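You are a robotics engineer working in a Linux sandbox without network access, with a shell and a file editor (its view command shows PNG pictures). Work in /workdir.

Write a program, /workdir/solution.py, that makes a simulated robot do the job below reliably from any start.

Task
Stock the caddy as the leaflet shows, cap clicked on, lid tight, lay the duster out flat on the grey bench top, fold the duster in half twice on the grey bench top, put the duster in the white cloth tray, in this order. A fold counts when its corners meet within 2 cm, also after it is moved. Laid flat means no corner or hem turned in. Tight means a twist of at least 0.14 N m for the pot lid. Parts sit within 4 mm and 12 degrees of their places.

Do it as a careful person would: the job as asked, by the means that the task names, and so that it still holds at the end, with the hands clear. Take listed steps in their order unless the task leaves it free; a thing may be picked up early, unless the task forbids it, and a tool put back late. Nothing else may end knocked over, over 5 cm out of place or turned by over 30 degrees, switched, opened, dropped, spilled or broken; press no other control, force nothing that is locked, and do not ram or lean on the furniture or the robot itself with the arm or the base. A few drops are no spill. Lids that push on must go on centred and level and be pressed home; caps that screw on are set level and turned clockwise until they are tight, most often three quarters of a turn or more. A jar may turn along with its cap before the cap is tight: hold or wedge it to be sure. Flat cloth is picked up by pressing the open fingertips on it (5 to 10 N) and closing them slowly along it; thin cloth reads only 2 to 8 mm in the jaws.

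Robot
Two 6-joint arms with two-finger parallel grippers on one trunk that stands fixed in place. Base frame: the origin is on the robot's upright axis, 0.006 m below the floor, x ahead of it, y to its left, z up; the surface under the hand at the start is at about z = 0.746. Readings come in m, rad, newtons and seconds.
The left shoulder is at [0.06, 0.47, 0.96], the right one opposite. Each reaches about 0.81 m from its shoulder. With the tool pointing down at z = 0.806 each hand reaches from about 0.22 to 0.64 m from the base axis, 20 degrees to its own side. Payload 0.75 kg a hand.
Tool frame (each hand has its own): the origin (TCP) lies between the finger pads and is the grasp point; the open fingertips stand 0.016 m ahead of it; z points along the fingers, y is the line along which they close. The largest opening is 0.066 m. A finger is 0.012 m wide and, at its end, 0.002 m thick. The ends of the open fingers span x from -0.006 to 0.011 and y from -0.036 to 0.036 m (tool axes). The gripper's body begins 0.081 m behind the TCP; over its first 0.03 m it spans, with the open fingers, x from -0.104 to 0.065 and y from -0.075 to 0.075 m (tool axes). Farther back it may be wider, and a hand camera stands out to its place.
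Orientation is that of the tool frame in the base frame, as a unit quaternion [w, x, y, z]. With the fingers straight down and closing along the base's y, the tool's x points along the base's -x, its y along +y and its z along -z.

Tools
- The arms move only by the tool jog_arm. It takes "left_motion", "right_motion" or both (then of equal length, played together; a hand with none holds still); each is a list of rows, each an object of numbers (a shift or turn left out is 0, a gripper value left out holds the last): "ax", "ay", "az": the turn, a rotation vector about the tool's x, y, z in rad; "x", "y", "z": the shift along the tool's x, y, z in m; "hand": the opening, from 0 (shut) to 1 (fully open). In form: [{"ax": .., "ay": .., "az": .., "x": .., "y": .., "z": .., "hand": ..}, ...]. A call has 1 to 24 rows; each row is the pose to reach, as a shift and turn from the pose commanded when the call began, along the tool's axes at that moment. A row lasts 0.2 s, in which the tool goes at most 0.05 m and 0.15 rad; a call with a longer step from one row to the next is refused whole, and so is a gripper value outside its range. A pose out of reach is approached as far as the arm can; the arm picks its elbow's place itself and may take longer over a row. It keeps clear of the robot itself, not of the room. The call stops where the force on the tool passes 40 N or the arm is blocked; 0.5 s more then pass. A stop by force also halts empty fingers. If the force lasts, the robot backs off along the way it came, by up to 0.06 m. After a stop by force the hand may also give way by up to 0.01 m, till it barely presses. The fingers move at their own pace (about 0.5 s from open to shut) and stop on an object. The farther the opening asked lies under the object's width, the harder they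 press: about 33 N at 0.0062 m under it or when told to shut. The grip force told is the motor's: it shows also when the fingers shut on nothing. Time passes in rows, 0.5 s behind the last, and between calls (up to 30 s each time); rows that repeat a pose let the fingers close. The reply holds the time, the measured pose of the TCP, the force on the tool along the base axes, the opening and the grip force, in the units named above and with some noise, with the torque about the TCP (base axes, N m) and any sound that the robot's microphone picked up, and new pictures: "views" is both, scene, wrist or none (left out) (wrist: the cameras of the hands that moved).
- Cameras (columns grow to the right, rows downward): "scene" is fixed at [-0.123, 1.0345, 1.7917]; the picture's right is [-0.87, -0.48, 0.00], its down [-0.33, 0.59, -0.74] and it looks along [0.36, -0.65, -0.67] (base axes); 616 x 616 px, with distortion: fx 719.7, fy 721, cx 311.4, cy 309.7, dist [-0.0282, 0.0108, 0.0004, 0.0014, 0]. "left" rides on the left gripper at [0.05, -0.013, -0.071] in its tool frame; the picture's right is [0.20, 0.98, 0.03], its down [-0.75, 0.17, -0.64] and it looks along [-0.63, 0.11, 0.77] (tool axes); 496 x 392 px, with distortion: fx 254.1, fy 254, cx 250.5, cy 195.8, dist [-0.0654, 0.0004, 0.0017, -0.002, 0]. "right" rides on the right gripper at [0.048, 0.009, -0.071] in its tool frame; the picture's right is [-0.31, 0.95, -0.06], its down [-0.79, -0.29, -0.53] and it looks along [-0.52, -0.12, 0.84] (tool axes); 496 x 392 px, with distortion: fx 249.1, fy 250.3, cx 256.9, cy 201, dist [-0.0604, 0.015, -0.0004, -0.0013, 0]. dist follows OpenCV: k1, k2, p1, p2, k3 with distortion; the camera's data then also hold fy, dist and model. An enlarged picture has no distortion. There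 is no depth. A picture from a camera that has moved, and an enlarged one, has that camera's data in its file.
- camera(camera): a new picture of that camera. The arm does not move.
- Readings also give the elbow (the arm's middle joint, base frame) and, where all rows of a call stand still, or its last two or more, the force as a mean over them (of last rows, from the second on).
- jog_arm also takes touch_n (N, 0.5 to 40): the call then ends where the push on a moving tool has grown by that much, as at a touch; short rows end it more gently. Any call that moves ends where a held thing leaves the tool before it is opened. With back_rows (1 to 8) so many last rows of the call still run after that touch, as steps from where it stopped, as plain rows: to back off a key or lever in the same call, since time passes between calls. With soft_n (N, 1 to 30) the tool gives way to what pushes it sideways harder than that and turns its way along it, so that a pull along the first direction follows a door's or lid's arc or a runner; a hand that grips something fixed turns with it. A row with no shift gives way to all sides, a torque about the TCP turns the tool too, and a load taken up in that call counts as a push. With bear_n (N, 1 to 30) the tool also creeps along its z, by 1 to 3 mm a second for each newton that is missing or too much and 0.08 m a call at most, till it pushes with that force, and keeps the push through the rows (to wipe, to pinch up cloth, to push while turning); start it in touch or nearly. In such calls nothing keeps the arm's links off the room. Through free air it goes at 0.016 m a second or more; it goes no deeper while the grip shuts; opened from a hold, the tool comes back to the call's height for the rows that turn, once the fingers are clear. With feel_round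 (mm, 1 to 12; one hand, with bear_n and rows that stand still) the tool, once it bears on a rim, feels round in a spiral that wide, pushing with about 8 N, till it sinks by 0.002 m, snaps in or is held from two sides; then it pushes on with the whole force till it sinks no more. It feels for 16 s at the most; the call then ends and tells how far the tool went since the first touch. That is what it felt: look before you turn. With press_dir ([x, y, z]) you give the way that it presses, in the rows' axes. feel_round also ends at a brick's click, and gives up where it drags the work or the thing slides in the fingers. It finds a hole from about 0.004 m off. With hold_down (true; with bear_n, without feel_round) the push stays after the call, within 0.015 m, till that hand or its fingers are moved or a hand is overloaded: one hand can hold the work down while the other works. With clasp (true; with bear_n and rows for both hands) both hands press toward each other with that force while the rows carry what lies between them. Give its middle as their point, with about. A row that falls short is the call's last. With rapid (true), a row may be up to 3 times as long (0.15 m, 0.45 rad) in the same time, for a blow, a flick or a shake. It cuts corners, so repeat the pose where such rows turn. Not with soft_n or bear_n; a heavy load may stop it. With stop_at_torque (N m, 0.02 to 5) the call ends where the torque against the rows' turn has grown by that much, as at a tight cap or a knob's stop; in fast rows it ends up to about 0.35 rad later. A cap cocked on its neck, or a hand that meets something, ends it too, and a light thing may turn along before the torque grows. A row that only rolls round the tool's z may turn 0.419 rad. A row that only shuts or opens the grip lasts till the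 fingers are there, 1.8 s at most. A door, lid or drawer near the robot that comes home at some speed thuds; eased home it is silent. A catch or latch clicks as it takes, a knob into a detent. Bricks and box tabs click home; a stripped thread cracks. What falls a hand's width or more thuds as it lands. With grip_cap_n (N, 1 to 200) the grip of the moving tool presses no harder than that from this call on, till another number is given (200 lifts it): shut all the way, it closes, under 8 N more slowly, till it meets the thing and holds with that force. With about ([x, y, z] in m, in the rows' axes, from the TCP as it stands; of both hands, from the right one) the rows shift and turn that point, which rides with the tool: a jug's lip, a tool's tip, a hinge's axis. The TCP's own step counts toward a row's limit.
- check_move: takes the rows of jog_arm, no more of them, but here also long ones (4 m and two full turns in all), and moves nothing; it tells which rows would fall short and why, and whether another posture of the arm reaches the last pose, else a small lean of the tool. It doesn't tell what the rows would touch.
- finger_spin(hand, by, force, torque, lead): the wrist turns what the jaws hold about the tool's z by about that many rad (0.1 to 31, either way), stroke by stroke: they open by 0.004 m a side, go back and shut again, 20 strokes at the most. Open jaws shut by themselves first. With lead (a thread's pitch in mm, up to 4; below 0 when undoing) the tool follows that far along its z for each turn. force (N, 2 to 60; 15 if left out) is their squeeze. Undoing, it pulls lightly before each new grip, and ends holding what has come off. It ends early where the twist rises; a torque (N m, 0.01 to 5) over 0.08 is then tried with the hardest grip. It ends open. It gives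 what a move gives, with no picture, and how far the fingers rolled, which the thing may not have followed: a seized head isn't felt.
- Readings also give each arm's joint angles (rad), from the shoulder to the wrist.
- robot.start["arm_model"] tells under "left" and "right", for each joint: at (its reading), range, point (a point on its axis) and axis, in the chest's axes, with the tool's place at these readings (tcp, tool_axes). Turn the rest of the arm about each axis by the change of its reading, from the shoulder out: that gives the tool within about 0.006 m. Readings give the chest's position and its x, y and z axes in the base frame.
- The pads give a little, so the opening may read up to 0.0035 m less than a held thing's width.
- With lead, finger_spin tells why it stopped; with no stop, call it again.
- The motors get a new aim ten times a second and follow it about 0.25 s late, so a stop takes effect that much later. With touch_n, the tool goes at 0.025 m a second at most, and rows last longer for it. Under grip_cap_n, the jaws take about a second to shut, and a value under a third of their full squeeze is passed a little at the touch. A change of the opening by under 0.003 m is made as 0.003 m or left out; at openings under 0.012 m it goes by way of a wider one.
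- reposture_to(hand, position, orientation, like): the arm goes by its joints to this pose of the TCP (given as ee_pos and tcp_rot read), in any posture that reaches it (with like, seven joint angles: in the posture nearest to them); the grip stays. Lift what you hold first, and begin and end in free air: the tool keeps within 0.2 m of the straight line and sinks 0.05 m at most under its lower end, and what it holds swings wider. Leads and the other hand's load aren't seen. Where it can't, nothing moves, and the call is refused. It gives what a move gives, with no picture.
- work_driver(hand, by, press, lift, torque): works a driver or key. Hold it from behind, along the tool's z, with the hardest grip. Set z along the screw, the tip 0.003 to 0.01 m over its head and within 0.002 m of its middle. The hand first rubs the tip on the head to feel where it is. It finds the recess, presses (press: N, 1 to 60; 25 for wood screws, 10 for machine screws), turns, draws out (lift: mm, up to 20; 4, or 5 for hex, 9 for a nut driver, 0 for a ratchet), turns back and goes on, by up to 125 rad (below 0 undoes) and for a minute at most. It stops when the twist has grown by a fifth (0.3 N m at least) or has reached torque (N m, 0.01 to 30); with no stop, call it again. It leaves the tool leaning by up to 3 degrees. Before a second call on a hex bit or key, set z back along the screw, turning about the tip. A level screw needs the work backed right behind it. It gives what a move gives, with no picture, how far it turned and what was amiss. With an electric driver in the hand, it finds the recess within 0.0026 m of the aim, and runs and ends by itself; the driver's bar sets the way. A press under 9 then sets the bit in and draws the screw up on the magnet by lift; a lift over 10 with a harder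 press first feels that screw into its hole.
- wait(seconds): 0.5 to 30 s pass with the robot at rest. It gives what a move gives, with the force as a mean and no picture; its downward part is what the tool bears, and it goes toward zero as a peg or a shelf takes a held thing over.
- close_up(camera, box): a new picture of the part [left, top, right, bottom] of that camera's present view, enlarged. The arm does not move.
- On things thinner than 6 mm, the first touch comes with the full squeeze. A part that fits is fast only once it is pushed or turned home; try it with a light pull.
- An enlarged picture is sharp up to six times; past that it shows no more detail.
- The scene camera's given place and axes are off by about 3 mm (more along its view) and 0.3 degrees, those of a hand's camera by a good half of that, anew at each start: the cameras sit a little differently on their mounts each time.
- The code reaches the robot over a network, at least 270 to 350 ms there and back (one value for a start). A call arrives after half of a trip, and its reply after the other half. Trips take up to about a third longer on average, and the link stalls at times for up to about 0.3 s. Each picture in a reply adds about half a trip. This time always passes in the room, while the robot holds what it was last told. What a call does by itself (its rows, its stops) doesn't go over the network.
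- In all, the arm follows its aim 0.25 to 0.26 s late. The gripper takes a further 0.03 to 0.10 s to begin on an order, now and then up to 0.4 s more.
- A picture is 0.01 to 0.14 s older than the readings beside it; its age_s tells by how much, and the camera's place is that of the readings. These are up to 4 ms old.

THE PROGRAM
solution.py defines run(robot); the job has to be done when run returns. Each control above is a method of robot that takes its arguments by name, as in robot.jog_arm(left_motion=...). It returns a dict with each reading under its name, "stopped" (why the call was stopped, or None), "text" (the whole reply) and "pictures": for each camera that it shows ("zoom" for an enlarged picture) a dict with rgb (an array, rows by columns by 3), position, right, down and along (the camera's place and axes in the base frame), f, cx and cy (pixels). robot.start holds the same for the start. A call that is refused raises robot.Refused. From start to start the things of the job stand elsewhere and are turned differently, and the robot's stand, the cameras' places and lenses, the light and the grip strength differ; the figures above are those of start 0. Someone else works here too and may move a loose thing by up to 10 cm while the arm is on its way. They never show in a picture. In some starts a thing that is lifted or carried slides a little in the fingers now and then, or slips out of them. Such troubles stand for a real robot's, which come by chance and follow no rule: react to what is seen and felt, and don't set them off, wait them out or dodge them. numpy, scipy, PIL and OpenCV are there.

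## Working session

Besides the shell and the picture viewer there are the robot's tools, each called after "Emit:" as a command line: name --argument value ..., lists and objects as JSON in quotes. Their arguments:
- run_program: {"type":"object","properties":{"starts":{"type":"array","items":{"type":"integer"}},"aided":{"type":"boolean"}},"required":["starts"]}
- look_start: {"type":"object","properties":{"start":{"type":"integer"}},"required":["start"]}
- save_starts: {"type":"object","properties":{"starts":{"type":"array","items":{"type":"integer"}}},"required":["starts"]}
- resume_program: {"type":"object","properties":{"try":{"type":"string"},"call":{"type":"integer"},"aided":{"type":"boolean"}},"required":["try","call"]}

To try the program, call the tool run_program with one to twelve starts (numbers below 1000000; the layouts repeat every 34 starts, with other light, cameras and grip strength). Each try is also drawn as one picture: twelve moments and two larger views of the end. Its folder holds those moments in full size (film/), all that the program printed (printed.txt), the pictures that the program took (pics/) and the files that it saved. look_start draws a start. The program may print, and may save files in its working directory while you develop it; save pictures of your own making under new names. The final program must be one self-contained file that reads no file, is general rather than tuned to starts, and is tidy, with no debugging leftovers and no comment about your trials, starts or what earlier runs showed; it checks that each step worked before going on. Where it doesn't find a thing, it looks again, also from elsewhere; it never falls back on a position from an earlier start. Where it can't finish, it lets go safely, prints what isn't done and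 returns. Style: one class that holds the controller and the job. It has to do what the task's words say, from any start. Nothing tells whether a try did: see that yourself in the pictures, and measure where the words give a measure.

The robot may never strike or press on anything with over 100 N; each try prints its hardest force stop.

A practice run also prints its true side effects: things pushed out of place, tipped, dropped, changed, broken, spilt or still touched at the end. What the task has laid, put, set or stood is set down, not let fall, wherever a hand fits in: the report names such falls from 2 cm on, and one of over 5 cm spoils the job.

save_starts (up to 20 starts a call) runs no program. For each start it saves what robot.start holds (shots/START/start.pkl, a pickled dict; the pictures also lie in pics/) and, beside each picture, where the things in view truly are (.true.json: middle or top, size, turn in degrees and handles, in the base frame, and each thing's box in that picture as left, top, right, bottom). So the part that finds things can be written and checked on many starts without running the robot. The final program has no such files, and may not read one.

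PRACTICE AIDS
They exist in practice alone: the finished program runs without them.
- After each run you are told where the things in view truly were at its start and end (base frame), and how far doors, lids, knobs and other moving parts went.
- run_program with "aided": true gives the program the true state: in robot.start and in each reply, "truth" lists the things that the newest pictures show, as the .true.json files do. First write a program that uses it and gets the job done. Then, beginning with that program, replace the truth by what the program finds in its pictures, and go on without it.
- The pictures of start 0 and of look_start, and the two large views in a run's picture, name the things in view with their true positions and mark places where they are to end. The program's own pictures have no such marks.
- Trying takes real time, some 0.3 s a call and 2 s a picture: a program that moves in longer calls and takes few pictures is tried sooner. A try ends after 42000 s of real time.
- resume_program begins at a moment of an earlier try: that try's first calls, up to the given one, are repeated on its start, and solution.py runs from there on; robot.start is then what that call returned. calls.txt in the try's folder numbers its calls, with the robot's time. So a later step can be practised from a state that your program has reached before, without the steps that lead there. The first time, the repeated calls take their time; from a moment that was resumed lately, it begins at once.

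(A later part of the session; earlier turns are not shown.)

View /workdir/tmp/o.png

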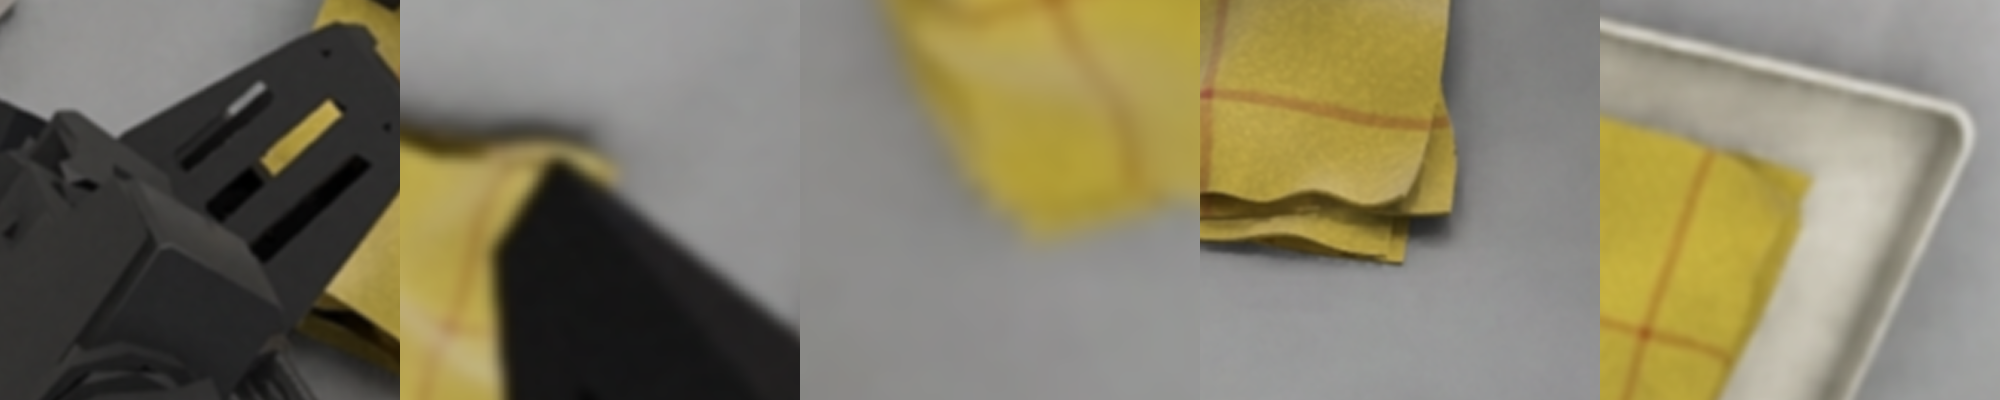

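```bash
cd /workdir; export PYTHONPATH=$PYTHONPATH:.; cat > tmp/z4.py <<'E'
STATE='/workdir/runs/129_start134/state_780_seen.pkl'
def experiment(j):
    hand='left'
    rim=j.see_duster()
    def top():
        o=np.array(j.own());return flat(o[o[:,2].argmax()]/1000)+j.level*UP
    mid=rim.mean(0)
    def pat(inset,force,rows,width=0.0,slide=0.0):
        c=top();w=unit(c-mid);spot=c-inset*w
        tips=j.stances(hand,spot,np.cross(UP,w))[0][1][0]
        j.hover_over(j.raised({hand:tips},0.06),width)
        j.touch_down({hand:tips},width,0.03)
        j.press([{hand:shifted(tips,slide*w*k/rows)} for k in range(rows+1)],width,force)
        j.snap(f'pressed {inset} {force} {rows} {width} {slide}',c)
        j.sweep([j.raised({hand:j.tips(hand)},0.08)],touching=False)
        j.call('wait',seconds=3)
        j.snap('after',c)
    pat(0.005,4,4);pat(0.005,8,22);pat(0.005,8,22,0.015);pat(0.02,8,22,0.015);pat(0.04,8,22,0.03);pat(0.035,2,10,0.0,0.04)
    pat(0.003,12,22)
    j.see_duster()
E
python build.py tmp/z4.py; python dev/show.py hover_over take_aim play lead strain
```

```text
UNKNOWN in_tool
unused: {'work'} set()
    def hover_over(self, stances, width, beside=False):
        """Go to some poses of the fingertips; a hand that goes alone sends the other away, unless it is to work beside it."""
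        goals = {hand: self.posture(hand, self.within_reach(hand, tips[:3, :3], tips[:3, 3])) for hand, tips in stances.items()}
        goals.update({hand: self.standby(hand) for hand in HANDS if hand not in stances and not beside})
        self.go(goals, dict.fromkeys(stances, width))
    def take_aim(self, stances, rim):
        """Come over some stances and correct them by how each hand's own camera sees the duster's rim."""
        self.hover_over(self.raised(stances, 0.03, {hand: tips[:3, 2] for hand, tips in stances.items()}, -0.1), OPENING)
        edges, aimed = [(rim[::2] + 0.002 * UP, unit(np.roll(rim, -3, 0) - np.roll(rim, 3, 0))[::2], "cloth")], {}
        for hand, tips in stances.items():
            view = self.look(hand)
            frame = fit_pose([view], lambda eye: edges, np.eye(4), [0, 0, 0, 0.004, 0.004, 0], (0.016, 0.012, 0.008))[0]
            grid = level_grid(tips[:3, 3], 0.012, 0.003)
            self.note('aim', hand, frame[:2, 3] * 1000, sample(tint(view, "cloth"), project(view, grid)).mean()); self.draw(view, lambda eye: edges, frame, 'aim')  #D
            if sample(tint(view, "cloth"), project(view, grid)).mean() < 0.3:
                raise RuntimeError("the duster is not where it was")
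            aimed[hand] = frame @ tips
        return aimed
    def play(self, aims, widths=None, **options):
        """Send joint aims for one or both arms as rows; gives the last reply."""
        aims = {hand: np.clip(path, JOINT_LOW - JOINT_SPARE, JOINT_HIGH + JOINT_SPARE) for hand, path in aims.items()}
        count = max(len(path) for path in aims.values())
        frames = {hand: [forward(hand, q) for q in [self.aim[hand], *path] + [path[-1]] * (count - len(path))]
                  for hand, path in aims.items()}
        rows = {hand: [] for hand in aims}
        for i in range(count):
            steps = [six_of(inverse(path[i]) @ path[i + 1]) for path in frames.values()]
            longest = max(max(length(step[:3]) / 0.148, length(step[3:]) / 0.049) for step in steps)
            pieces = int(longest / (3 if options.get("rapid") else 1)) + 1
            for hand, path in frames.items():
                opening = (widths or {}).get(hand)
                opening = opening if opening is None else np.broadcast_to(opening, count)[i]
                rows[hand] += [(between(path[i], path[i + 1], (k + 1) / pieces), opening) for k in range(pieces)]
        origin = {hand: path[0] for hand, path in frames.items()}
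        total = len(next(iter(rows.values())))
        for chunk in np.array_split(np.arange(total), -(-total // 24)):
            motions = {}
            for hand in aims:
                motions[hand + "_motion"] = [self.row(inverse(origin[hand]) @ rows[hand][i][0], rows[hand][i][1])
                                             for i in chunk]
                origin[hand] = rows[hand][chunk[-1]][0]
            reply = self.call("jog_arm", **motions, **options)
            reply["whole"] = not reply["stopped"] and "out of reach" not in reply["text"]
            if not reply["whole"]:
                break
        for hand, path in aims.items():
            self.aim[hand] = np.array(path[-1])
            if not reply["whole"]:
                self.aim[hand], self.sag[hand], self.going[hand] = self.q[hand], GRAVITY_LAG, np.zeros(6)
        return reply
    def lead(self, hand, path):
        """Aims that run ahead of a joint path by what gravity and friction will hold each joint back."""
        anchor, aims = self.q[hand], []
        for q in path:
            moved = ((q - anchor) * self.going[hand] > 0) | (np.abs(q - anchor) > 0.35 * FRICTION_LAG)
            self.going[hand] = np.where(moved, np.sign(q - anchor), self.going[hand])
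            anchor = np.where(moved, q, anchor)
            aims.append(q - self.sag[hand] + self.going[hand] * FRICTION_LAG)
        return np.array(aims)
    def strain(self, hand, q, force):
        """How far the aims must lie beyond a posture for the fingers to push straight down."""
        return -force * joint_rates(hand, q + self.zero[hand], PADS)[5] / STIFFNESS
```

Emit:
resume_program --try "129_start134" --call 780 --aided true

```text
start 134: the program ran to its end; ended at 1445 s after 3 calls; force stops 0; side effects: none; picture: runs/135_start134/film.png
truly, at the start (base frame, m): care caddy middle [0.564, 0.157, 0.755], turned -100.0 degrees; spray can middle [0.378, -0.09, 0.791], turned -135.0 degrees; grease pot middle [0.428, 0.02, 0.766], turned -89.0 degrees; oil bottle middle [0.458, 0.362, 0.79], turned -167.0 degrees; wire brush middle [0.394, -0.372, 0.759], turned 80.0 degrees; brass rod middle [0.351, -0.396, 0.755], turned 87.0 degrees; polishing stone middle [0.306, -0.393, 0.755], turned 87.0 degrees; can cap middle [0.29, 0.068, 0.754], turned 97.0 degrees; pot lid middle [0.585, 0.389, 0.747], turned 87.0 degrees; duster middle [0.531, -0.197, 0.757], its own corners [[0.493, -0.127, 0.741], [0.422, -0.215, 0.741], [0.615, -0.23, 0.741], [0.652, -0.13, 0.755]], 30% lying open; grey bench top top [0.596, -0.145, 0.74], turned -90.0 degrees; white cloth tray top [0.618, -0.476, 0.744], turned -112.0 degrees; tool rest middle [0.363, -0.343, 0.746], turned -93.0 degrees; cloth tray middle [0.618, -0.476, 0.753], turned -112.0 degrees
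truly, at the end (base frame, m): care caddy middle [0.541, 0.314, 0.755], turned -75.0 degrees; spray can middle [0.542, 0.38, 0.798], turned -97.0 degrees; grease pot middle [0.574, 0.262, 0.773], turned -163.0 degrees; oil bottle middle [0.558, 0.323, 0.797], turned 78.0 degrees; wire brush middle [0.494, 0.368, 0.803], turned 3.0 degrees; brass rod middle [0.509, 0.311, 0.802], turned -37.0 degrees; polishing stone middle [0.525, 0.25, 0.797], turned 14.0 degrees; can cap middle [0.542, 0.38, 0.841], turned 127.0 degrees; pot lid middle [0.574, 0.262, 0.797], turned -94.0 degrees; duster middle [0.507, -0.047, 0.745], its own corners [[0.572, 0.034, 0.755], [0.584, 0.022, 0.743], [0.584, 0.027, 0.741], [0.576, 0.02, 0.76]], 27% lying open; grey bench top top [0.596, -0.145, 0.74], turned -90.0 degrees; white cloth tray top [0.618, -0.476, 0.744], turned -112.0 degrees; tool rest middle [0.36, -0.343, 0.746], turned -93.0 degrees; cloth tray middle [0.618, -0.476, 0.753], turned -112.0 degrees; leaflet middle [0.759, 0.193, 0.873], turned -87.0 degrees
4)
    ~~~^^^^^^^^^^^
  File "solution.py", line 3236, in pat
    tips=j.stances(hand,spot,np.cross(UP,w))[0][1][0]
         ~~~~~~~~~~~~~~~~~~~~~~~~~~~~~~~~~~~^^^
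IndexError: list index out of range
```

```bash
cd /workdir; export PYTHONPATH=$PYTHONPATH:.; python - <<'E'
from dev.util import *
j=state('129_start134','780_seen');j.note=lambda *a:0
for h in HANDS:
  o=j.stances(h,np.array([.579,.02,j.level]),ANY_WAY);print(h,len(o),o and o[0][1][0])
E
sed -i 's/np.cross(UP,w))\[0\]/ANY_WAY)[0]/' tmp/z4.py; python build.py tmp/z4.py
```

```text
left 10 [[-0.38  0.87  0.32  0.58]
 [ 0.66  0.5  -0.56  0.02]
 [-0.64  0.   -0.76  0.74]
 [ 0.    0.    0.    1.  ]]
right 5 [[-0.58 -0.5   0.64  0.58]
 [-0.33  0.87  0.37  0.02]
 [-0.74 -0.   -0.67  0.74]
 [ 0.    0.    0.    1.  ]]
UNKNOWN in_tool
unused: {'work'} set()
```

Emit:
resume_program --try "129_start134" --call 780 --aided true

```text
start 134: the program ran to its end; ended at 1571 s after 62 calls; force stops 0; side effects: none; picture: runs/136_start134/film.png
truly, at the start (base frame, m): care caddy middle [0.564, 0.157, 0.755], turned -100.0 degrees; spray can middle [0.378, -0.09, 0.791], turned -135.0 degrees; grease pot middle [0.428, 0.02, 0.766], turned -89.0 degrees; oil bottle middle [0.458, 0.362, 0.79], turned -167.0 degrees; wire brush middle [0.394, -0.372, 0.759], turned 80.0 degrees; brass rod middle [0.351, -0.396, 0.755], turned 87.0 degrees; polishing stone middle [0.306, -0.393, 0.755], turned 87.0 degrees; can cap middle [0.29, 0.068, 0.754], turned 97.0 degrees; pot lid middle [0.585, 0.389, 0.747], turned 87.0 degrees; duster middle [0.531, -0.197, 0.757], its own corners [[0.493, -0.127, 0.741], [0.422, -0.215, 0.741], [0.615, -0.23, 0.741], [0.652, -0.13, 0.755]], 30% lying open; grey bench top top [0.596, -0.145, 0.74], turned -90.0 degrees; white cloth tray top [0.618, -0.476, 0.744], turned -112.0 degrees; tool rest middle [0.363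, -0.343, 0.746], turned -93.0 degrees; cloth tray middle [0.618, -0.476, 0.753], turned -112.0 degrees
truly, at the end (base frame, m): care caddy middle [0.541, 0.314, 0.755], turned -75.0 degrees; spray can middle [0.542, 0.38, 0.798], turned -97.0 degrees; grease pot middle [0.574, 0.262, 0.773], turned -163.0 degrees; oil bottle middle [0.558, 0.323, 0.797], turned 78.0 degrees; wire brush middle [0.494, 0.368, 0.803], turned 3.0 degrees; brass rod middle [0.509, 0.311, 0.802], turned -37.0 degrees; polishing stone middle [0.525, 0.25, 0.797], turned 14.0 degrees; can cap middle [0.542, 0.38, 0.841], turned 127.0 degrees; pot lid middle [0.574, 0.262, 0.797], turned -94.0 degrees; duster middle [0.528, -0.027, 0.745], its own corners [[0.595, 0.054, 0.748], [0.607, 0.042, 0.743], [0.606, 0.046, 0.741], [0.598, 0.043, 0.757]], 27% lying open; grey bench top top [0.596, -0.145, 0.74], turned -90.0 degrees; white cloth tray top [0.618, -0.476, 0.744], turned -112.0 degrees; tool rest middle [0.36, -0.343, 0.746], turned -93.0 degrees; cloth tray middle [0.618, -0.476, 0.753], turned -112.0 degrees; leaflet middle [0.759, 0.193, 0.873], turned -87.0 degrees
```

```bash
cd /workdir; r=$(ls -d runs/*_start134 | tail -1); echo $r; cut -c1-200 $r/notes.txt | grep -v ' go '
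```

```text
runs/136_start134
[783 1443.6] cloth area 0.269 sides [176. 144. 182. 149.] dent 8 | (0.27, 22) [[575, 34, 15], [587, 23, 3], [587, 28, 1], [579, 20, 20]] ('GAP', [15, 5, 20, 22, 19, 19])
[788 1453.8]    SNAP pressed 0.005 4 4 0.0 0.0 [[577, 33, 1], [589, 22, 2], [589, 26, 1], [581, 19, 3]] [0.0, 0.066] [8, 314]
[791 1460.1]    SNAP after [[576, 34, 10], [588, 23, 3], [588, 27, 1], [579, 19, 16]] [0.0, 0.066] [81, 314]
[796 1471.1]    SNAP pressed 0.005 8 22 0.0 0.0 [[576, 34, 1], [588, 23, 2], [588, 27, 1], [580, 21, 3]] [0.0, 0.066] [8, 316]
[799 1477.5]    SNAP after [[574, 36, 9], [586, 25, 3], [586, 29, 1], [578, 22, 16]] [0.0, 0.066] [79, 316]
[804 1488.6]    SNAP pressed 0.005 8 22 0.015 0.0 [[576, 33, 2], [588, 23, 2], [588, 27, 1], [580, 21, 7]] [0.015, 0.066] [8, 318]
[807 1495.1]    SNAP after [[574, 36, 8], [586, 25, 3], [586, 29, 1], [578, 22, 16]] [0.015, 0.066] [82, 318]
[812 1506.1]    SNAP pressed 0.02 8 22 0.015 0.0 [[575, 35, 2], [587, 24, 2], [587, 28, 1], [579, 23, 6]] [0.015, 0.066] [8, 316]
[815 1512.6]    SNAP after [[574, 36, 9], [586, 25, 3], [586, 29, 1], [578, 22, 16]] [0.015, 0.066] [80, 316]
[820 1523.5]    SNAP pressed 0.04 8 22 0.03 0.0 [[577, 32, 11], [589, 23, 2], [588, 27, 1], [581, 20, 13]] [0.0299, 0.066] [8, 311]
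[823 1530.0]    SNAP after [[576, 35, 9], [588, 24, 3], [587, 28, 1], [579, 22, 17]] [0.0299, 0.066] [80, 311]
[828 1538.7]    SNAP pressed 0.035 2 10 0.0 0.04 [[599, 52, 9], [610, 40, 3], [610, 44, 1], [599, 37, 21]] [0.0, 0.066] [8, 314]
[831 1544.9]    SNAP after [[598, 54, 8], [610, 42, 3], [609, 46, 1], [600, 42, 18]] [0.0, 0.066] [79, 315]
[836 1559.0]    SNAP pressed 0.003 12 22 0.0 0.0 [[599, 54, 1], [611, 41, 2], [611, 45, 1], [604, 44, 2]] [0.0, 0.066] [7, 315]
[839 1565.5]    SNAP after [[598, 55, 8], [610, 43, 3], [609, 47, 1], [601, 44, 17]] [0.0, 0.066] [81, 315]
[842 1569.6] cloth area 0.272 sides [178. 146. 182. 150.] dent 8 | (0.27, 17) [[598, 55, 8], [610, 43, 3], [609, 47, 1], [601, 44, 17]] ('GAP', [14, 4, 17, 18, 15, 16])
```

```bash
cd /workdir; export PYTHONPATH=$PYTHONPATH:.; cat > tmp/gap2.py <<'E'
import sys,glob,re,numpy as np,itertools
from dev.util import *
A=[];B=[]
for g in sys.argv[1:]:
  for r in sorted(glob.glob('runs/'+g)):
    if not glob.glob(r+'/state_*away.pkl') or not glob.glob(r+'/state_*folded.pkl'): continue
    out=[];order=None
    for nm in ('folded','away'):
        j=state(r[5:],nm);o=np.array(j.own())/1000+j.level*UP;F=j.place['duster']
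        if nm=='away': F=j.place['tray']@pose(about_z(np.pi*(j.place['tray'][:3,0]@F[:3,0]<0)),0)
        p=carry(inverse(F),o)*1000*[-1,1,1];p[:,1]*=np.sign(p[:,1].mean())
        if order is None:
            k=state(r[5:],'away');b=np.argmin(p[:,2]+np.array(k.own())[:,2]);order={0:[0,3,2,1],3:[3,0,1,2],1:[1,2,3,0],2:[2,1,0,3]}[b]
        p=p[order];p=p[1:]-p[0];q=np.vstack([p,[0,0,0]]);(A if nm=='folded' else B).append(p)
        out.append(f"{' '.join('%3d,%3d,%2d'%tuple(x) for x in p)}  2D {length((q[:,None]-q)[...,:2]).max():3.0f} 3D {length(q[:,None]-q).max():3.0f}")
    print(f'{r[5:]:13}',' | '.join(out))
for X in (A,B): print(np.mean(X,0).round(1).tolist(),np.std(X,0).round(1).tolist())
D=np.array(B)-A;print(D.mean(0).round(1).tolist(),D.std(0).round(1).tolist())
pickle.dump((A,B),open('tmp/gap2.pkl','wb'))
E
python tmp/gap2.py '12[5-9]_*' '133_*'; grep -n 'FOLDS\|FOLDED\|END_INSET =\|LEAVING =' src/10_head.py
```

```text
125_start86     5, -9, 1  -2, -2, 6  15,-16, 5  2D  23 3D  24 |   3, -5, 1  -7,  2, 4  10, -6, 7  2D  20 3D  20
126_start103    0, -4, 1   0,  0, 1  -1,  0,12  2D   5 3D  12 |   0, -1, 1   2,  2, 1  -8,  6,12  2D  13 3D  17
126_start111   -3, -3, 1  -3, -4, 5   0, -5, 7  2D   6 3D  10 |   0, -4, 2   1, -5, 5  -4, -2, 8  2D   7 3D   9
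126_start113   -4, -2, 1  -1, -2, 2   0, -2,16  2D   5 3D  16 |  -2, -2, 2   1, -2, 2  -6,  3,11  2D  10 3D  13
128_start114   -3, -3, 2   0,-12, 7   0,-11,10  2D  13 3D  16 |   0, -2, 2   1, -7, 7  -3, -4,13  2D   8 3D  14
128_start117    0, -7, 1 -10, -1, 7  -6, -5, 9  2D  12 3D  13 |   0, -4, 2  -4, -1, 4 -11,  1, 7  2D  12 3D  13
128_start118   -2,  0, 1   4,  3, 0   9,  0,12  2D  11 3D  16 |   1, -1, 1  12, -1, 2  -4, -2,16  2D  17 3D  22
128_start120    7, -9, 1  -1, -5, 7   1, -6,15  2D  12 3D  17 |   5, -7, 2  -1, -3, 7 -11,  0,15  2D  18 3D  22
128_start122   -2, -2, 1  -6, -1, 6   6, -9, 1  2D  16 3D  16 |   0, -1, 1  -4,  0, 4   1, -3, 5  2D   7 3D   7
128_start123    0,  0, 1   3,  2, 4   8, -7, 6  2D  11 3D  13 |   0,  0, 1   8,  1, 3   0, -6, 9  2D  12 3D  13
128_start125    0, -8, 1  -7, -1, 5  -6, -3, 9  2D  10 3D  12 |  -3, -7, 2  -5, -1, 5 -13, -1, 9  2D  14 3D  17
129_start126   -5, 14, 3   1, 15,15  -1, 16,12  2D  16 3D  22 |  -4,  6,-1 -11, 11, 9   1,  6, 1  2D  16 3D  19
129_start127   -1,  1, 2   0,  0, 2   0,  1, 8  2D   3 3D   8 |   0,  0, 2   3,  0, 3 -10,  6, 7  2D  16 3D  16
129_start129   -5,  1, 2   4, -6, 6   0,  0, 7  2D  13 3D  14 |  -3,  1, 1   6, -5, 7  -7,  3, 5  2D  17 3D  17
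129_start130    2, -1, 0  -4,  3,11   1,  0,10  2D   8 3D  13 |   2, -1, 1   0,  2,11  -5,  6,13  2D  11 3D  17
129_start131    4, -3, 0   0,  6, 4   6,  5, 6  2D  11 3D  12 |   3, -2, 1   1,  8, 6  -5, 10,11  2D  16 3D  19
129_start132   -1, -4, 1   4,  4, 0  10, -2,12  2D  13 3D  17 |  -1, -4, 1   6,  1, 2  -3,  3,12  2D  10 3D  14
129_start134    0, -4, 1 -11,  7,14  -8, -6,19  2D  16 3D  22 |   0, -4, 1  -2, 10, 7 -13,  5,25  2D  17 3D  30
129_start135    4,  1, 0   0,  0, 4   2,  0,10  2D   5 3D  11 |   4,  0, 1   5, -3, 2  -5,  0,13  2D  11 3D  15
129_start155    0,  1, 0  -2,  1, 2   1,  1,11  2D   4 3D  12 |   1,  0, 1   3,  0, 3  -9,  6, 4  2D  14 3D  14
133_start136    1, -5, 0   0,  0, 4   3,  2, 7  2D   9 3D  11 |   3, -5, 1   2,  1, 5  -6,  0, 8  2D  11 3D  13
133_start139    0,  0, 0   7, -2, 6   5, -7,18  2D   9 3D  21 |   1,  0, 1   5, -1, 7  -6, -6,18  2D  13 3D  20
133_start140    5, -7, 5  -9,  7, 5  -2, -1,10  2D  21 3D  21 |   4, -7, 3  -7,  9, 4  -8,  2, 7  2D  20 3D  20
133_start141    1, -1, 0  -2,  1, 4   4, -3,11  2D   8 3D  13 |   2, -2, 1   0,  2, 3  -9,  4, 8  2D  13 3D  15
133_start142    0, -1, 2   1, -6, 8   5,-11,11  2D  13 3D  18 |   1, -1, 2   5, -9, 8  -6, -5,14  2D  12 3D  16
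133_start143   -2, -5, 2   0,  5, 2   6,  0, 4  2D  11 3D  11 |   0, -4, 2   3,  6, 3   3,  3, 5  2D  11 3D  11
133_start147   -2,  3, 0   2,  0, 6   0,  1, 6  2D   6 3D   9 |  -1,  3, 0  -7,  3, 6   1,  4, 7  2D   9 3D  10
133_start167   -2, -1, 2   0,  4, 4   3,  1, 4  2D   7 3D   8 |  -1, -1, 2   1,  0, 8  -7,  3, 8  2D   9 3D  11
133_start189   -8,  3, 0   0, -1, 4  -1,  1,13  2D   9 3D  15 |  -6,  5, 0  -2, -1, 4  -4,  0,17  2D   9 3D  18
[[-0.5, -2.1, 1.6], [-1.2, 0.6, 5.6], [2.2, -2.5, 10.3]] [[3.6, 4.8, 1.1], [4.5, 5.4, 3.3], [5.3, 6.1, 4.0]]
[[0.3, -2.0, 1.3], [0.8, 0.7, 4.9], [-5.3, 1.3, 10.2]] [[2.8, 3.4, 0.8], [5.4, 5.0, 2.4], [5.3, 4.6, 4.9]]
[[0.8, 0.1, -0.3], [1.9, 0.1, -0.7], [-7.5, 3.8, -0.1]] [[1.6, 2.0, 1.0], [4.4, 2.6, 2.0], [4.3, 4.3, 3.6]]
43:HEM_INSET, END_INSET = 0.03, 0.02
60:LEAVING = np.array([(0.0, 0.0, 0.0, 0.0), (0.0, 0.0, 0.0, 0.014), (0.0, 0.0, 0.0, 0.024), (0.0, -0.02, 0.01, 0.024),
64:FOLDS = [(0.05, 0.05, np.array([-0.0035, -0.002, 0.0])), (-0.15, 0.075, np.array([0.006, 0.002, 0.0]))]
66:FOLDED = [((0.346, 0.2675), (0.374, 0.292), 0.0112), ((0.338, 0.118), (0.37, 0.147), 0.018), ((0.16, 0.122), (0.19, 0.156), 0.018)]
```

```bash
cd /workdir; export PYTHONPATH=$PYTHONPATH:.; python dev/show.py eased ease clearance distance_to standby; grep -n 'TRAY_' src/10_head.py; grep -n 'self.stances(' src/*.py | cut -c1-170
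```

```text
    def eased(rows):
        """The parts of a way that its rows reach, with a soft start and end."""
        steps = np.r_[0.5, np.ones(max(0, int(np.ceil(rows - 1.25)))), 0.55, 0.2]
        return np.cumsum(steps) / steps.sum()
    def ease(self, hand, tool, width, skip, load=None, rises=(0.02, 0.045, 0.075), least=0.0005):
        """How good a pose is that is reached from above: the more, the better; None if it won't do."""
        q = self.posture(hand, tool)
        if joint_room(q) < -0.07 or carry(tool, hand_points(width))[:, 2].min() < self.level - 0.003:
            return None
        way = [q] + [self.posture(hand, shifted(tool, rise * UP)) for rise in rises]
        room = min(map(joint_room, way))
        gap = min(self.clearance(hand, p, width, (*skip, "bench", "duster"), load) for p in way)
        if gap < least or room < -0.07 or np.abs(way[-1] - q).max() > 0.8:
            return None
        return (min(gap, 0.015) * 50 + min(room, 0.2) + 15 * min(room, 0.0) - 0.08 * (abs(q[3]) + abs(q[5]))
                - 2 * max(0.0, 0.95 - q[2]))
    def clearance(self, hand, q, width=OPENING, skip=(), load=None):
        """How near an arm and its load come to the robot's platform, the bench and the things on it."""
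        tool = self.tool(hand, q)
        points = carry(tool, hand_points(width))
        told = np.vstack([points, carry(forward(hand, q), hand_points(width))])
        platform = np.maximum(told[:, 0] - PLATFORM_EDGE, told[:, 2] - PLATFORM_TOP).min()
        load = load or self.held[hand]
        if load:
            points = np.vstack([points, carry(tool @ load[1], body_points(load[0]))])
            skip = (*skip, load[0])
        forearm = self.arm_spine(hand, q)[8:14]
        girth = np.r_[np.zeros(len(points)), np.full(len(forearm), 0.04)]
        points = np.vstack([points, forearm[:, :3]])
        gaps = [distance_to(name, frame, points) for name, frame in self.place.items() if name not in skip]
        if "bench" not in skip:
            gaps.append(points[:, 2] - self.level)
        return min((np.min(gaps, 0) - girth).min(), platform)
def distance_to(name, frame, points):
    """How far points are from a thing; below zero inside it."""
    x, y, z = carry(inverse(frame), points).T
    if name in RADIUS:
        radius = RADIUS[name] + 0.001 * (name in BARS)
        if name == "oil":
            radius = np.interp(z, (0.06, 0.072, 0.081, 0.084), (radius, 0.009, 0.009, 0.005))
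        gaps = [np.hypot(x, y) - radius, z - HEIGHT[name], -z]
    elif name == "leaflet":
        slope = unit(LEAFLET_RISE)
        gaps = [np.abs(x) - LEAFLET_WIDTH / 2, z * slope[1] - y * slope[2] - 0.005, z - LEAFLET_RISE[2]]
    else:
        size = BOXES[name]
        gaps = [np.abs(x) - size[0] / 2, np.abs(y) - size[1] / 2, z - size[2]]
        if name == "rest":
            gaps[2] = np.clip(np.abs(np.abs(x) - RAIL_AT) - REST_RAIL[0] / 2, gaps[2], z - REST_PLATE[2])
        elif name == "tray":
            gaps[2] = np.clip(-np.maximum(*gaps[:2]) - 0.004, gaps[2], z - 0.004)
    return np.linalg.norm(np.maximum(gaps, 0), axis=0) + np.minimum(np.max(gaps, 0), 0)
    def standby(self, hand):
        """A posture that leaves the site to the other arm."""
        return self.resting_posture(hand, away_from=carry(self.site, box_corners((0.3, 0.36, 0.3))))
40:TRAY_SIZE, TRAY_FLOOR = (0.24, 0.19, 0.025), 0.004
72:BOXES = {"caddy": CADDY_SIZE, "tray": TRAY_SIZE, "rest": REST_SIZE, "duster": (0.19, 0.19, 0.055)}
src/70_cloth.py:325:                        for merit, path in self.stances(hand, spot, ANY_WAY, [pose(np.eye(3), part * move) for part in (0.5, 1.0)])]
src/70_cloth.py:334:        pair = pinned and SENSE[hand] * move[1] < 0 and self.pair_up({hand: [(0.0, [tips])], OTHER[hand]: self.stances(
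src/70_cloth.py:401:            options[hand] = self.stances(hand, spot, outward[hand], [pose(np.eye(3), 0.03 * outward[hand])] + [
src/70_cloth.py:634:            pair = self.pair_up({hand: self.stances(hand, carry(frame, -apart * SENSE[hand] * way), ANY_WAY, moves) for hand in HANDS})
src/70_cloth.py:730:        pair = self.pair_up({hand: [option for option in self.stances(hand, carry(corner, [0.13, 0.014 * SENSE[hand], 0]), corner[:3, 0])
src/70_cloth.py:828:            for _, path in self.stances(hand, frame[:3, 3], ANY_WAY, moves):
src/70_cloth.py:860:            options = self.stances(hand, nose[:3, 3], nose[:3, 0], [shifted(stop, 0.04 * UP) @ inverse(nose) for stop in path[3::4]])
```

```bash
cd /workdir; export PYTHONPATH=$PYTHONPATH:.; python - <<'E'
from dev.ed import *
f='70_cloth.py'
sub(f,'def stances(self, hand, spot, ways, moves=()):','def stances(self, hand, spot, ways, moves=(), width=0.05):',1)
sub(f,'self.ease(hand, tool, 0.05, ())','self.ease(hand, tool, width, ())',1)
sub(f,'''    def towpath(self, nose, via):''','''    def pat(self, rim):
        """Press on the corners of the folded duster's open end, where the top layer tends to curl up."""
        frame = self.frame_of(rim, self.place["duster"][:3, 0])
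        for corner in sorted(rim_box(rim), key=lambda corner: corner @ frame[:3, 0])[:2]:
            options = [(merit, {hand: path[0]}) for hand in HANDS
                       for merit, path in self.stances(hand, corner + 0.02 * unit(frame[:3, 3] - corner), ANY_WAY, width=0.016)[:1]]
            if options:
                self.rub(self.take_aim(max(options, key=lambda option: option[0])[1], rim), frame, frame, 0.012, 5.0)
                self.snap('patted', frame[:3, 3], (0.3, 0.2, 0.04))  #D

    def towpath(self, nose, via):''',1)
sub(f,'''        self.play({hand: [self.aim[hand]] * 3}, {hand: 0.03})
''','''        self.snap('towed', tray[:3, 3], (0.3, 0.2, 0.04))  #D
        if V.get('ungather'): self.stroke({hand: path[-1] @ inverse(nose) @ tips}, np.r_[0, np.linspace(0, V['ungather'][0], 6)], 3.0, {hand: V['ungather'][1] * path[-1][:3, 0]})  #D
        else:  #D
         self.play({hand: [self.aim[hand]] * 3}, {hand: 0.03})
''',1)
E
cat > tmp/z5.py <<'E'
STATE='/workdir/runs/129_start134/state_780_seen.pkl'
def experiment(j):
    V.update(next_variant())
    if V.get('first'):
        tow=Dev.tow_duster
        Dev.tow_duster=lambda s,rim,hand:(s.pat(rim),tow(s,rim,hand))
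    j.put_away();j.snap('in',j.place['tray'][:3,3],(0.3,0.2,0.04))
    j.pat(j.see_in_tray())
    rim=j.see_in_tray()
    frame=j.frame_of(rim,j.place['duster'][:3,0]);hand='right'
    tips=j.stances(hand,carry(frame,0.045*EX),ANY_WAY,width=0.03)[0][1][0]
    j.rub(j.take_aim({hand:tips},rim),frame,frame,0.012,5.0);j.see_in_tray();j.snap('in',j.place['tray'][:3,3],(0.3,0.2,0.04))
E
printf 'first=1\nungather=(0.035,-1)\nungather=(0.035,0)' > tmp/queue.txt; python build.py tmp/z5.py
```

```text
UNKNOWN in_tool
unused: {'pat', 'work'} set()
```

Emit:
resume_program --try "129_start134" --call 780 --aided true

```text
start 134: the program ran to its end; ended at 1530 s after 48 calls; force stops 0; side effects: none; picture: runs/137_start134/film.png
truly, at the start (base frame, m): care caddy middle [0.564, 0.157, 0.755], turned -100.0 degrees; spray can middle [0.378, -0.09, 0.791], turned -135.0 degrees; grease pot middle [0.428, 0.02, 0.766], turned -89.0 degrees; oil bottle middle [0.458, 0.362, 0.79], turned -167.0 degrees; wire brush middle [0.394, -0.372, 0.759], turned 80.0 degrees; brass rod middle [0.351, -0.396, 0.755], turned 87.0 degrees; polishing stone middle [0.306, -0.393, 0.755], turned 87.0 degrees; can cap middle [0.29, 0.068, 0.754], turned 97.0 degrees; pot lid middle [0.585, 0.389, 0.747], turned 87.0 degrees; duster middle [0.531, -0.197, 0.757], its own corners [[0.493, -0.127, 0.741], [0.422, -0.215, 0.741], [0.615, -0.23, 0.741], [0.652, -0.13, 0.755]], 30% lying open; grey bench top top [0.596, -0.145, 0.74], turned -90.0 degrees; white cloth tray top [0.618, -0.476, 0.744], turned -112.0 degrees; tool rest middle [0.363, -0.343, 0.746], turned -93.0 degrees; cloth tray middle [0.618, -0.476, 0.753], turned -112.0 degrees
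truly, at the end (base frame, m): care caddy middle [0.541, 0.314, 0.755], turned -75.0 degrees; spray can middle [0.542, 0.38, 0.798], turned -97.0 degrees; grease pot middle [0.574, 0.262, 0.773], turned -163.0 degrees; wire brush middle [0.494, 0.368, 0.803], turned 3.0 degrees; polishing stone middle [0.525, 0.25, 0.797], turned 14.0 degrees; can cap middle [0.542, 0.38, 0.841], turned 127.0 degrees; pot lid middle [0.574, 0.262, 0.797], turned -94.0 degrees; duster middle [0.61, -0.482, 0.748], its own corners [[0.576, -0.379, 0.751], [0.59, -0.38, 0.746], [0.586, -0.38, 0.745], [0.578, -0.39, 0.77]], 27% lying open; grey bench top top [0.596, -0.145, 0.74], turned -90.0 degrees; white cloth tray top [0.618, -0.476, 0.744], turned -112.0 degrees; cloth tray middle [0.618, -0.476, 0.753], turned -112.0 degrees; tool rest middle [0.36, -0.343, 0.746], turned -93.0 degrees; leaflet middle [0.759, 0.193, 0.873], turned -87.0 degrees
3250, in experiment
    tips=j.stances(hand,carry(frame,0.045*EX),ANY_WAY,width=0.03)[0][1][0]
         ~~~~~~~~~~~~~~~~~~~~~~~~~~~~~~~~~~~~~~~~~~~~~~~~~~~~~~~~^^^
IndexError: list index out of range
```

```bash
cd /workdir; r=$(ls -d runs/*_start134 | tail -1); echo $r; cut -c1-220 $r/notes.txt | grep -v ' go '
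```

```text
runs/137_start134
VARIANT first=1
[782 1445.8] tray 0.7116 ('vs truth', [-4.3, -1.5, -0.5], -112.0, 0)
[785 1450.5] cloth area 0.27 sides [177. 145. 181. 151.] dent 9 | (0.27, 22) [[575, 34, 15], [587, 23, 3], [587, 28, 1], [579, 20, 20]] ('GAP', [15, 5, 20, 22, 19, 19])
[787 1455.2] aim right [0.72 1.53] 1.0
[795 1472.5] cloth area 0.265 sides [180. 142. 180. 147.] dent 13 | (0.27, 22) [[335, -97, 13], [340, -80, 3], [336, -82, 1], [345, -86, 20]] ('GAP', [16, 4, 20, 21, 19, 18])
[797 1477.3] aim right [3.29 0.  ] 0.8113
[802 1485.4]    SNAP patted [[335, -95, 7], [340, -78, 3], [337, -80, 1], [345, -85, 18]] [0.0656, 0.0117] [317, 71]
[804 1488.0] aim right [ 0.73 -0.43] 0.9954
[809 1496.2]    SNAP patted [[335, -92, 7], [341, -75, 3], [337, -77, 1], [346, -82, 18]] [0.0656, 0.0117] [310, 69]
[809 1496.2] tow -0.0333 [array([ 0.47, -0.15]), array([ 0.57, -0.28]), array([ 0.66, -0.42]), array([ 0.59, -0.55])] lean 0.14
[811 1499.0] aim right [0.3  2.58] 1.0
[815 1507.4] pinch right 0.048 3.0 0.0082 [ 4.   1.5 -2.3] [-0.3  -2.47  0.96] [ 474.56 -147.3 ] lean 0.1719
[816 1507.4]    SNAP gripped [[328, -89, 8], [333, -72, 3], [330, -75, 1], [336, -81, 19]] [0.0656, 0.0082] [314, 5]
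[819 1517.3]    SNAP towed [[582, -379, 11], [596, -379, 6], [592, -379, 5], [585, -390, 30]] [0.0656, 0.0078] [314, 14]
[823 1523.6] tray 0.6994 ('vs truth', [-4.3, -1.5, -0.5], -112.0, 0)
[823 1523.6] cloth area 0.253 sides [176. 136. 176. 144.] dent 6 | (0.27, 30) [[582, -379, 11], [596, -379, 6], [592, -379, 5], [585, -390, 30]] ('GAP', [22, 4, 14, 28, 11, 28])
[823 1523.6] in tray -0.0188
[824 1523.6]    SNAP in [[582, -379, 11], [596, -379, 6], [592, -379, 5], [585, -390, 30]] [0.0656, 0.0658] [314, 285]
[826 1526.6] tray 0.694 ('vs truth', [-4.3, -1.5, -0.5], -112.0, 0)
[826 1526.6] cloth area 0.253 sides [176. 137. 176. 144.] dent 5 | (0.27, 30) [[582, -379, 11], [596, -379, 6], [592, -379, 5], [585, -390, 30]] ('GAP', [22, 4, 14, 28, 11, 28])
[828 1529.4] tray 0.6964 ('vs truth', [-4.3, -1.5, -0.5], -112.0, 0)
[828 1529.4] cloth area 0.253 sides [176. 136. 176. 145.] dent 5 | (0.27, 30) [[582, -379, 11], [596, -379, 6], [592, -379, 5], [585, -390, 30]] ('GAP', [22, 4, 14, 28, 11, 28])
[828 1529.4] Traceback (most recent call last):
  File "solution.py", line 3229, in run
    try: experiment(job)
         ~~~~~~~~~~^^^^^
  File "solution.py", line 3250, in experiment
    tips=j.stances(hand,carry(frame,0.045*EX),ANY_WAY,width=0.03)[0][1][0]
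         ~~~~~~~~~~~~~~~~~~~~~~~~~~~~~~~~~~~~~~~~~~~~~~~~~~~~~~~~^^^
IndexError: list index out of range
```

```bash
cd /workdir; export PYTHONPATH=$PYTHONPATH:.; python tmp/show.py 2 700 137_start134:809,816,819,824; python dev/show.py hand_points rim_box rim_of
```

```text
def hand_points(width):
    """Points on the hand's surface, in tool axes, at this opening."""
    sections = np.array([(-0.06, -0.026, 0.027, 0.007, 0.028), (-0.04, -0.026, 0.027, 0.007, 0.026),
                         (-0.02, -0.017, 0.016, 0.004, 0.019), (-0.003, -0.009, 0.012, 0.0, 0.01),
                         (0.007, -0.005, 0.01, 0.0, 0.005), (TIP, 0.0, 0.007, 0.0, 0.002)])
    half = []
    for z in np.arange(TIP, -0.06, -0.0065):
        back, front, inner, outer = (np.interp(z, sections[:, 0], column) for column in sections.T[1:])
        half += [(x, width / 2 + outer, z) for x in np.linspace(back, front, int((front - back) / 0.008) + 2)]
        half += [(x, width / 2 + y, z) for x in (back, front) for y in (inner, (inner + outer) / 2)]
    half += itertools.product((-0.022, 0.0, 0.022), (0.0, 0.025, 0.05, 0.076), (-0.073, -0.098))
    half += itertools.product((0.045, 0.064), (0.0, 0.027), (-0.072, -0.09))
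    half += [(x, y, z) for y in (0.0, 0.025) for x, z in
             [(-0.04, -0.086), (-0.07, -0.112), (-0.09, -0.103), (-0.106, -0.096), (-0.116, -0.118),
              (-0.075, -0.137), (-0.035, -0.17), (0.03, -0.17)]]
    return np.vstack([half, np.array(half) * [1, -1, 1]])
def rim_box(rim):
    """The four-sided figure whose sides run along most of a rim, anticlockwise, a long side first."""
    box = np.c_[cv2.boxPoints(cv2.minAreaRect(rim[:, :2].astype(np.float32))), np.full(4, rim[0, 2])]
    box = box[::1 if ring_area(box) > 0 else -1]
    nearest = segment_gap(rim[:, None], box, np.roll(box, -1, 0)).argmin(1)
    lines = []
    for side in range(4):
        points = np.vstack([rim[nearest == side], box[side], box[(side + 1) % 4]])
        dx, dy, x, y = cv2.fitLine(1000 * points[:, :2].astype(np.float32), cv2.DIST_HUBER, 0, 0.01, 0.001).ravel()
        lines.append([dy, -dx, (dx * y - dy * x) / 1000])
    meets = np.cross(np.roll(lines, 1, 0), lines)
    box[:, :2] = meets[:, :2] / meets[:, 2:]
    return np.roll(box, int(length(box[1] - box[0]) < length(box[2] - box[1])), 0)
def rim_of(share, grid):
    """The rim of the largest patch in a map of a level grid, if it is large enough for the duster."""
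    mask = (cv2.GaussianBlur(share, (0, 0), 1) > 0.5).astype(np.uint8)
    mask = cv2.morphologyEx(cv2.morphologyEx(mask, cv2.MORPH_CLOSE, np.ones((5, 5))), cv2.MORPH_OPEN, np.ones((3, 3)))
    contour = max(cv2.findContours(mask, cv2.RETR_EXTERNAL, cv2.CHAIN_APPROX_NONE)[0], key=cv2.contourArea, default=None)
    if contour is None or cv2.contourArea(contour) < 3000:
        return None
    return even_ring(ndimage.gaussian_filter1d(grid[contour[:, 0, 1], contour[:, 0, 0]], 1, axis=0, mode="wrap"))
```

View /workdir/tmp/o.png

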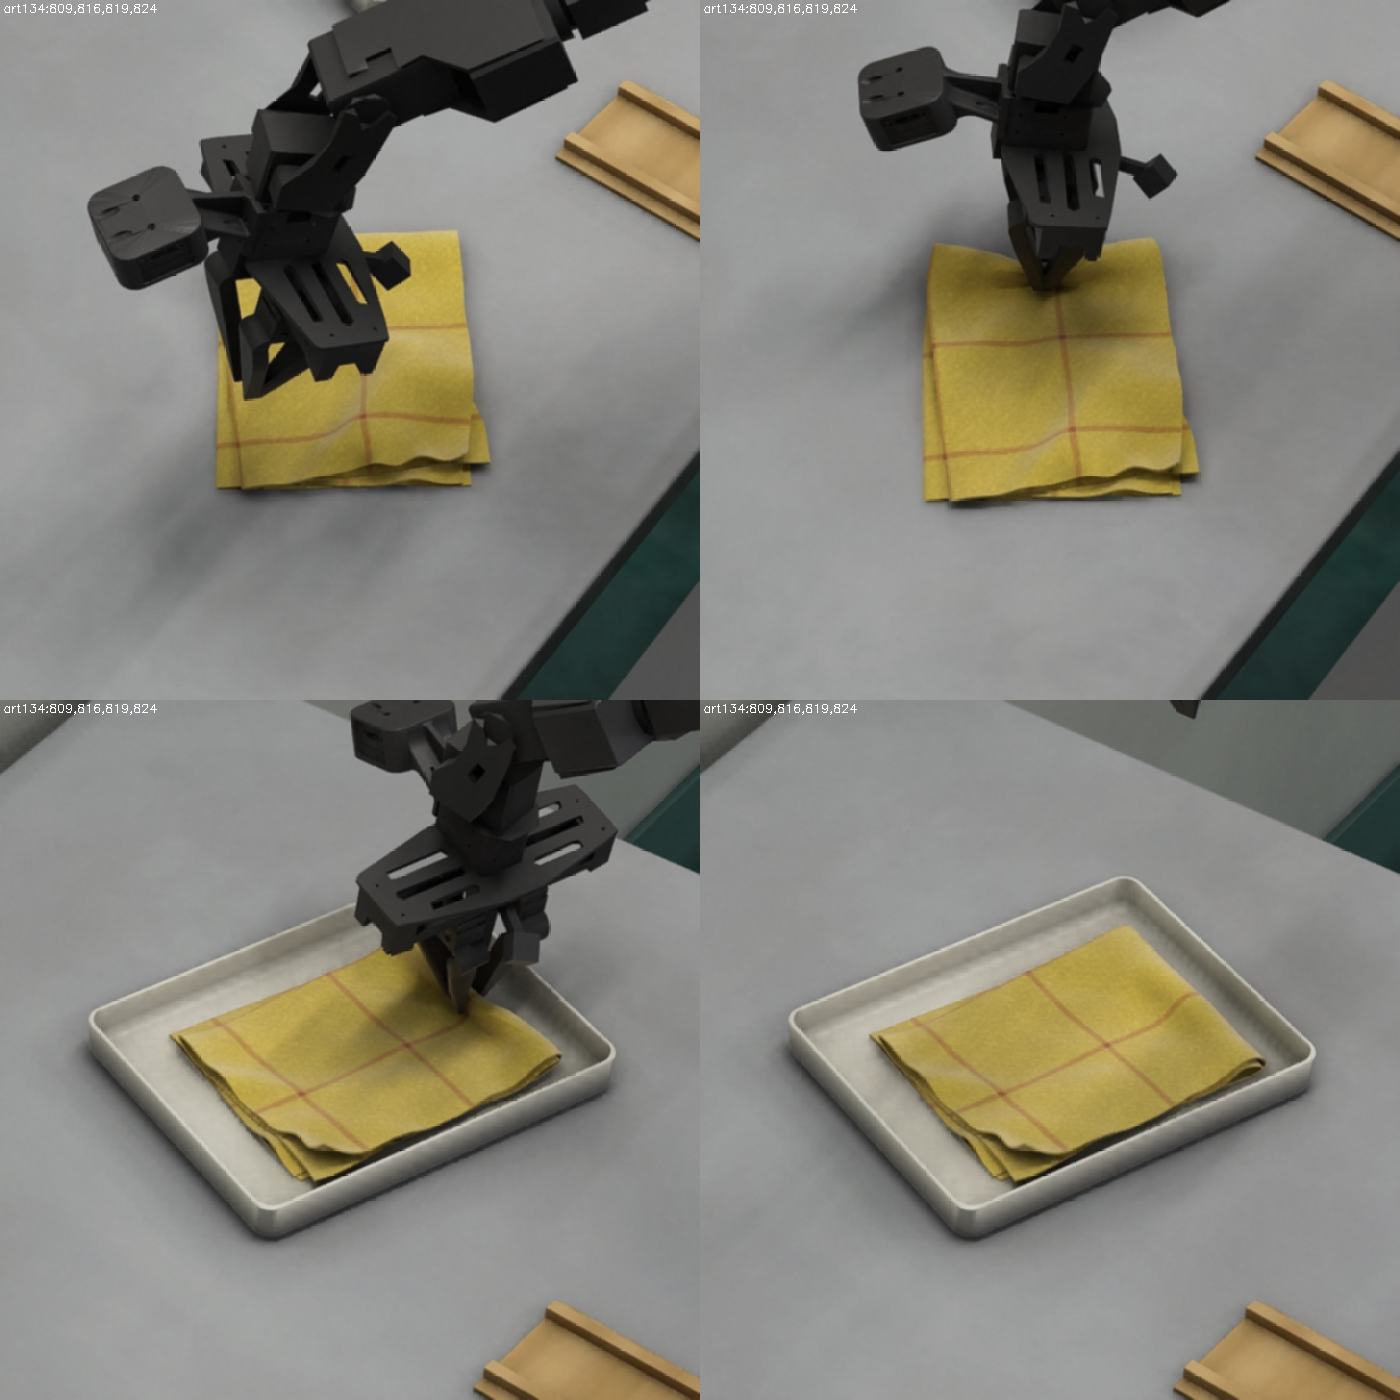

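```bash
cd /workdir; export PYTHONPATH=$PYTHONPATH:.; python - <<'E'
from dev.util import *
for f in sorted(glob.glob('runs/1[23]*/state_*_away.pkl'))[-20:]:
    j=state(f.split('/')[1],'away');j.note=lambda *a:0;T=j.place['tray'];s=np.sign(T[:3,0]@j.place['duster'][:3,0])
    print(f.split('/')[1],round(1e3*(T[2,3]-j.level),1),[[sum(len(j.stances(h,carry(T,[s*x,y,z]),ANY_WAY,width=w)) for h in HANDS) for x,y,w in ((0,0,.05),(-.07,.055,.016),(-.07,-.055,.016))] for z in (.004,.006,.008)])
E
grep -c 'in tray' runs/1[23]*/notes.txt | grep -v ':[01]'
```

```text
128_start123 -0.0 [[0, 0, 0], [63, 69, 53], [111, 109, 85]]
128_start125 -0.0 [[0, 0, 0], [5, 46, 0], [30, 67, 8]]
129_start126 -0.0 [[0, 0, 0], [14, 25, 0], [41, 45, 7]]
129_start127 -0.0 [[0, 0, 0], [15, 47, 0], [44, 70, 10]]
129_start129 0.0 [[0, 0, 0], [51, 62, 8], [93, 93, 30]]
129_start130 -0.0 [[0, 0, 0], [58, 68, 13], [102, 102, 36]]
129_start131 -0.0 [[0, 0, 0], [69, 66, 57], [132, 112, 91]]
129_start132 -0.0 [[0, 0, 0], [19, 30, 0], [50, 54, 10]]
129_start134 -0.0 [[0, 0, 0], [55, 61, 7], [94, 90, 27]]
129_start135 -0.0 [[0, 0, 0], [67, 22, 64], [118, 51, 98]]
129_start155 -0.0 [[0, 0, 0], [62, 66, 39], [105, 106, 63]]
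133_start136 -0.0 [[0, 0, 0], [18, 16, 0], [48, 36, 7]]
133_start139 -0.0 [[0, 0, 0], [25, 38, 0], [60, 60, 9]]
133_start140 -0.0 [[0, 0, 0], [57, 62, 8], [97, 92, 32]]
133_start141 -0.0 [[0, 0, 0], [61, 65, 14], [104, 97, 36]]
133_start142 -0.0 [[0, 0, 0], [55, 60, 6], [93, 88, 27]]
133_start143 -0.0 [[0, 0, 0], [47, 66, 9], [79, 96, 30]]
133_start147 -0.0 [[0, 0, 0], [66, 69, 65], [137, 113, 101]]
133_start167 -0.0 [[0, 0, 0], [51, 47, 3], [90, 70, 20]]
133_start189 -0.0 [[0, 0, 0], [62, 67, 40], [106, 106, 64]]
runs/128_start117/notes.txt:2
runs/128_start125/notes.txt:2
```

```bash
cd /workdir; export PYTHONPATH=$PYTHONPATH:.; python - <<'E'
from dev.ed import *
f='70_cloth.py'
sub(f,'0), grid - 0.008 * UP)','0), grid - 0.004 * UP)',1)
E
printf 'first=0\nungather=(0.035,-1)\nungather=(0.035,0)' > tmp/queue.txt; python build.py tmp/z5.py
```

```text
UNKNOWN in_tool
unused: {'work', 'pat'} set()
```

Emit:
resume_program --try "129_start134" --call 780 --aided true

```text
start 134: the program ran to its end; ended at 1548 s after 57 calls; force stops 0; side effects: none; picture: runs/138_start134/film.png
truly, at the start (base frame, m): care caddy middle [0.564, 0.157, 0.755], turned -100.0 degrees; spray can middle [0.378, -0.09, 0.791], turned -135.0 degrees; grease pot middle [0.428, 0.02, 0.766], turned -89.0 degrees; oil bottle middle [0.458, 0.362, 0.79], turned -167.0 degrees; wire brush middle [0.394, -0.372, 0.759], turned 80.0 degrees; brass rod middle [0.351, -0.396, 0.755], turned 87.0 degrees; polishing stone middle [0.306, -0.393, 0.755], turned 87.0 degrees; can cap middle [0.29, 0.068, 0.754], turned 97.0 degrees; pot lid middle [0.585, 0.389, 0.747], turned 87.0 degrees; duster middle [0.531, -0.197, 0.757], its own corners [[0.493, -0.127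, 0.741], [0.422, -0.215, 0.741], [0.615, -0.23, 0.741], [0.652, -0.13, 0.755]], 30% lying open; grey bench top top [0.596, -0.145, 0.74], turned -90.0 degrees; white cloth tray top [0.618, -0.476, 0.744], turned -112.0 degrees; tool rest middle [0.363, -0.343, 0.746], turned -93.0 degrees; cloth tray middle [0.618, -0.476, 0.753], turned -112.0 degrees
truly, at the end (base frame, m): care caddy middle [0.541, 0.314, 0.755], turned -75.0 degrees; spray can middle [0.542, 0.38, 0.798], turned -97.0 degrees; grease pot middle [0.574, 0.262, 0.773], turned -163.0 degrees; wire brush middle [0.494, 0.368, 0.803], turned 3.0 degrees; polishing stone middle [0.525, 0.25, 0.797], turned 14.0 degrees; can cap middle [0.542, 0.38, 0.841], turned 127.0 degrees; pot lid middle [0.574, 0.262, 0.797], turned -94.0 degrees; duster middle [0.613, -0.487, 0.748], its own corners [[0.586, -0.382, 0.75], [0.601, -0.383, 0.746], [0.597, -0.382, 0.745], [0.587, -0.388, 0.763]], 27% lying open; grey bench top top [0.596, -0.145, 0.74], turned -90.0 degrees; white cloth tray top [0.618, -0.476, 0.744], turned -112.0 degrees; cloth tray middle [0.618, -0.476, 0.753], turned -112.0 degrees; tool rest middle [0.36, -0.343, 0.746], turned -93.0 degrees; leaflet middle [0.759, 0.193, 0.873], turned -87.0 degrees
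```

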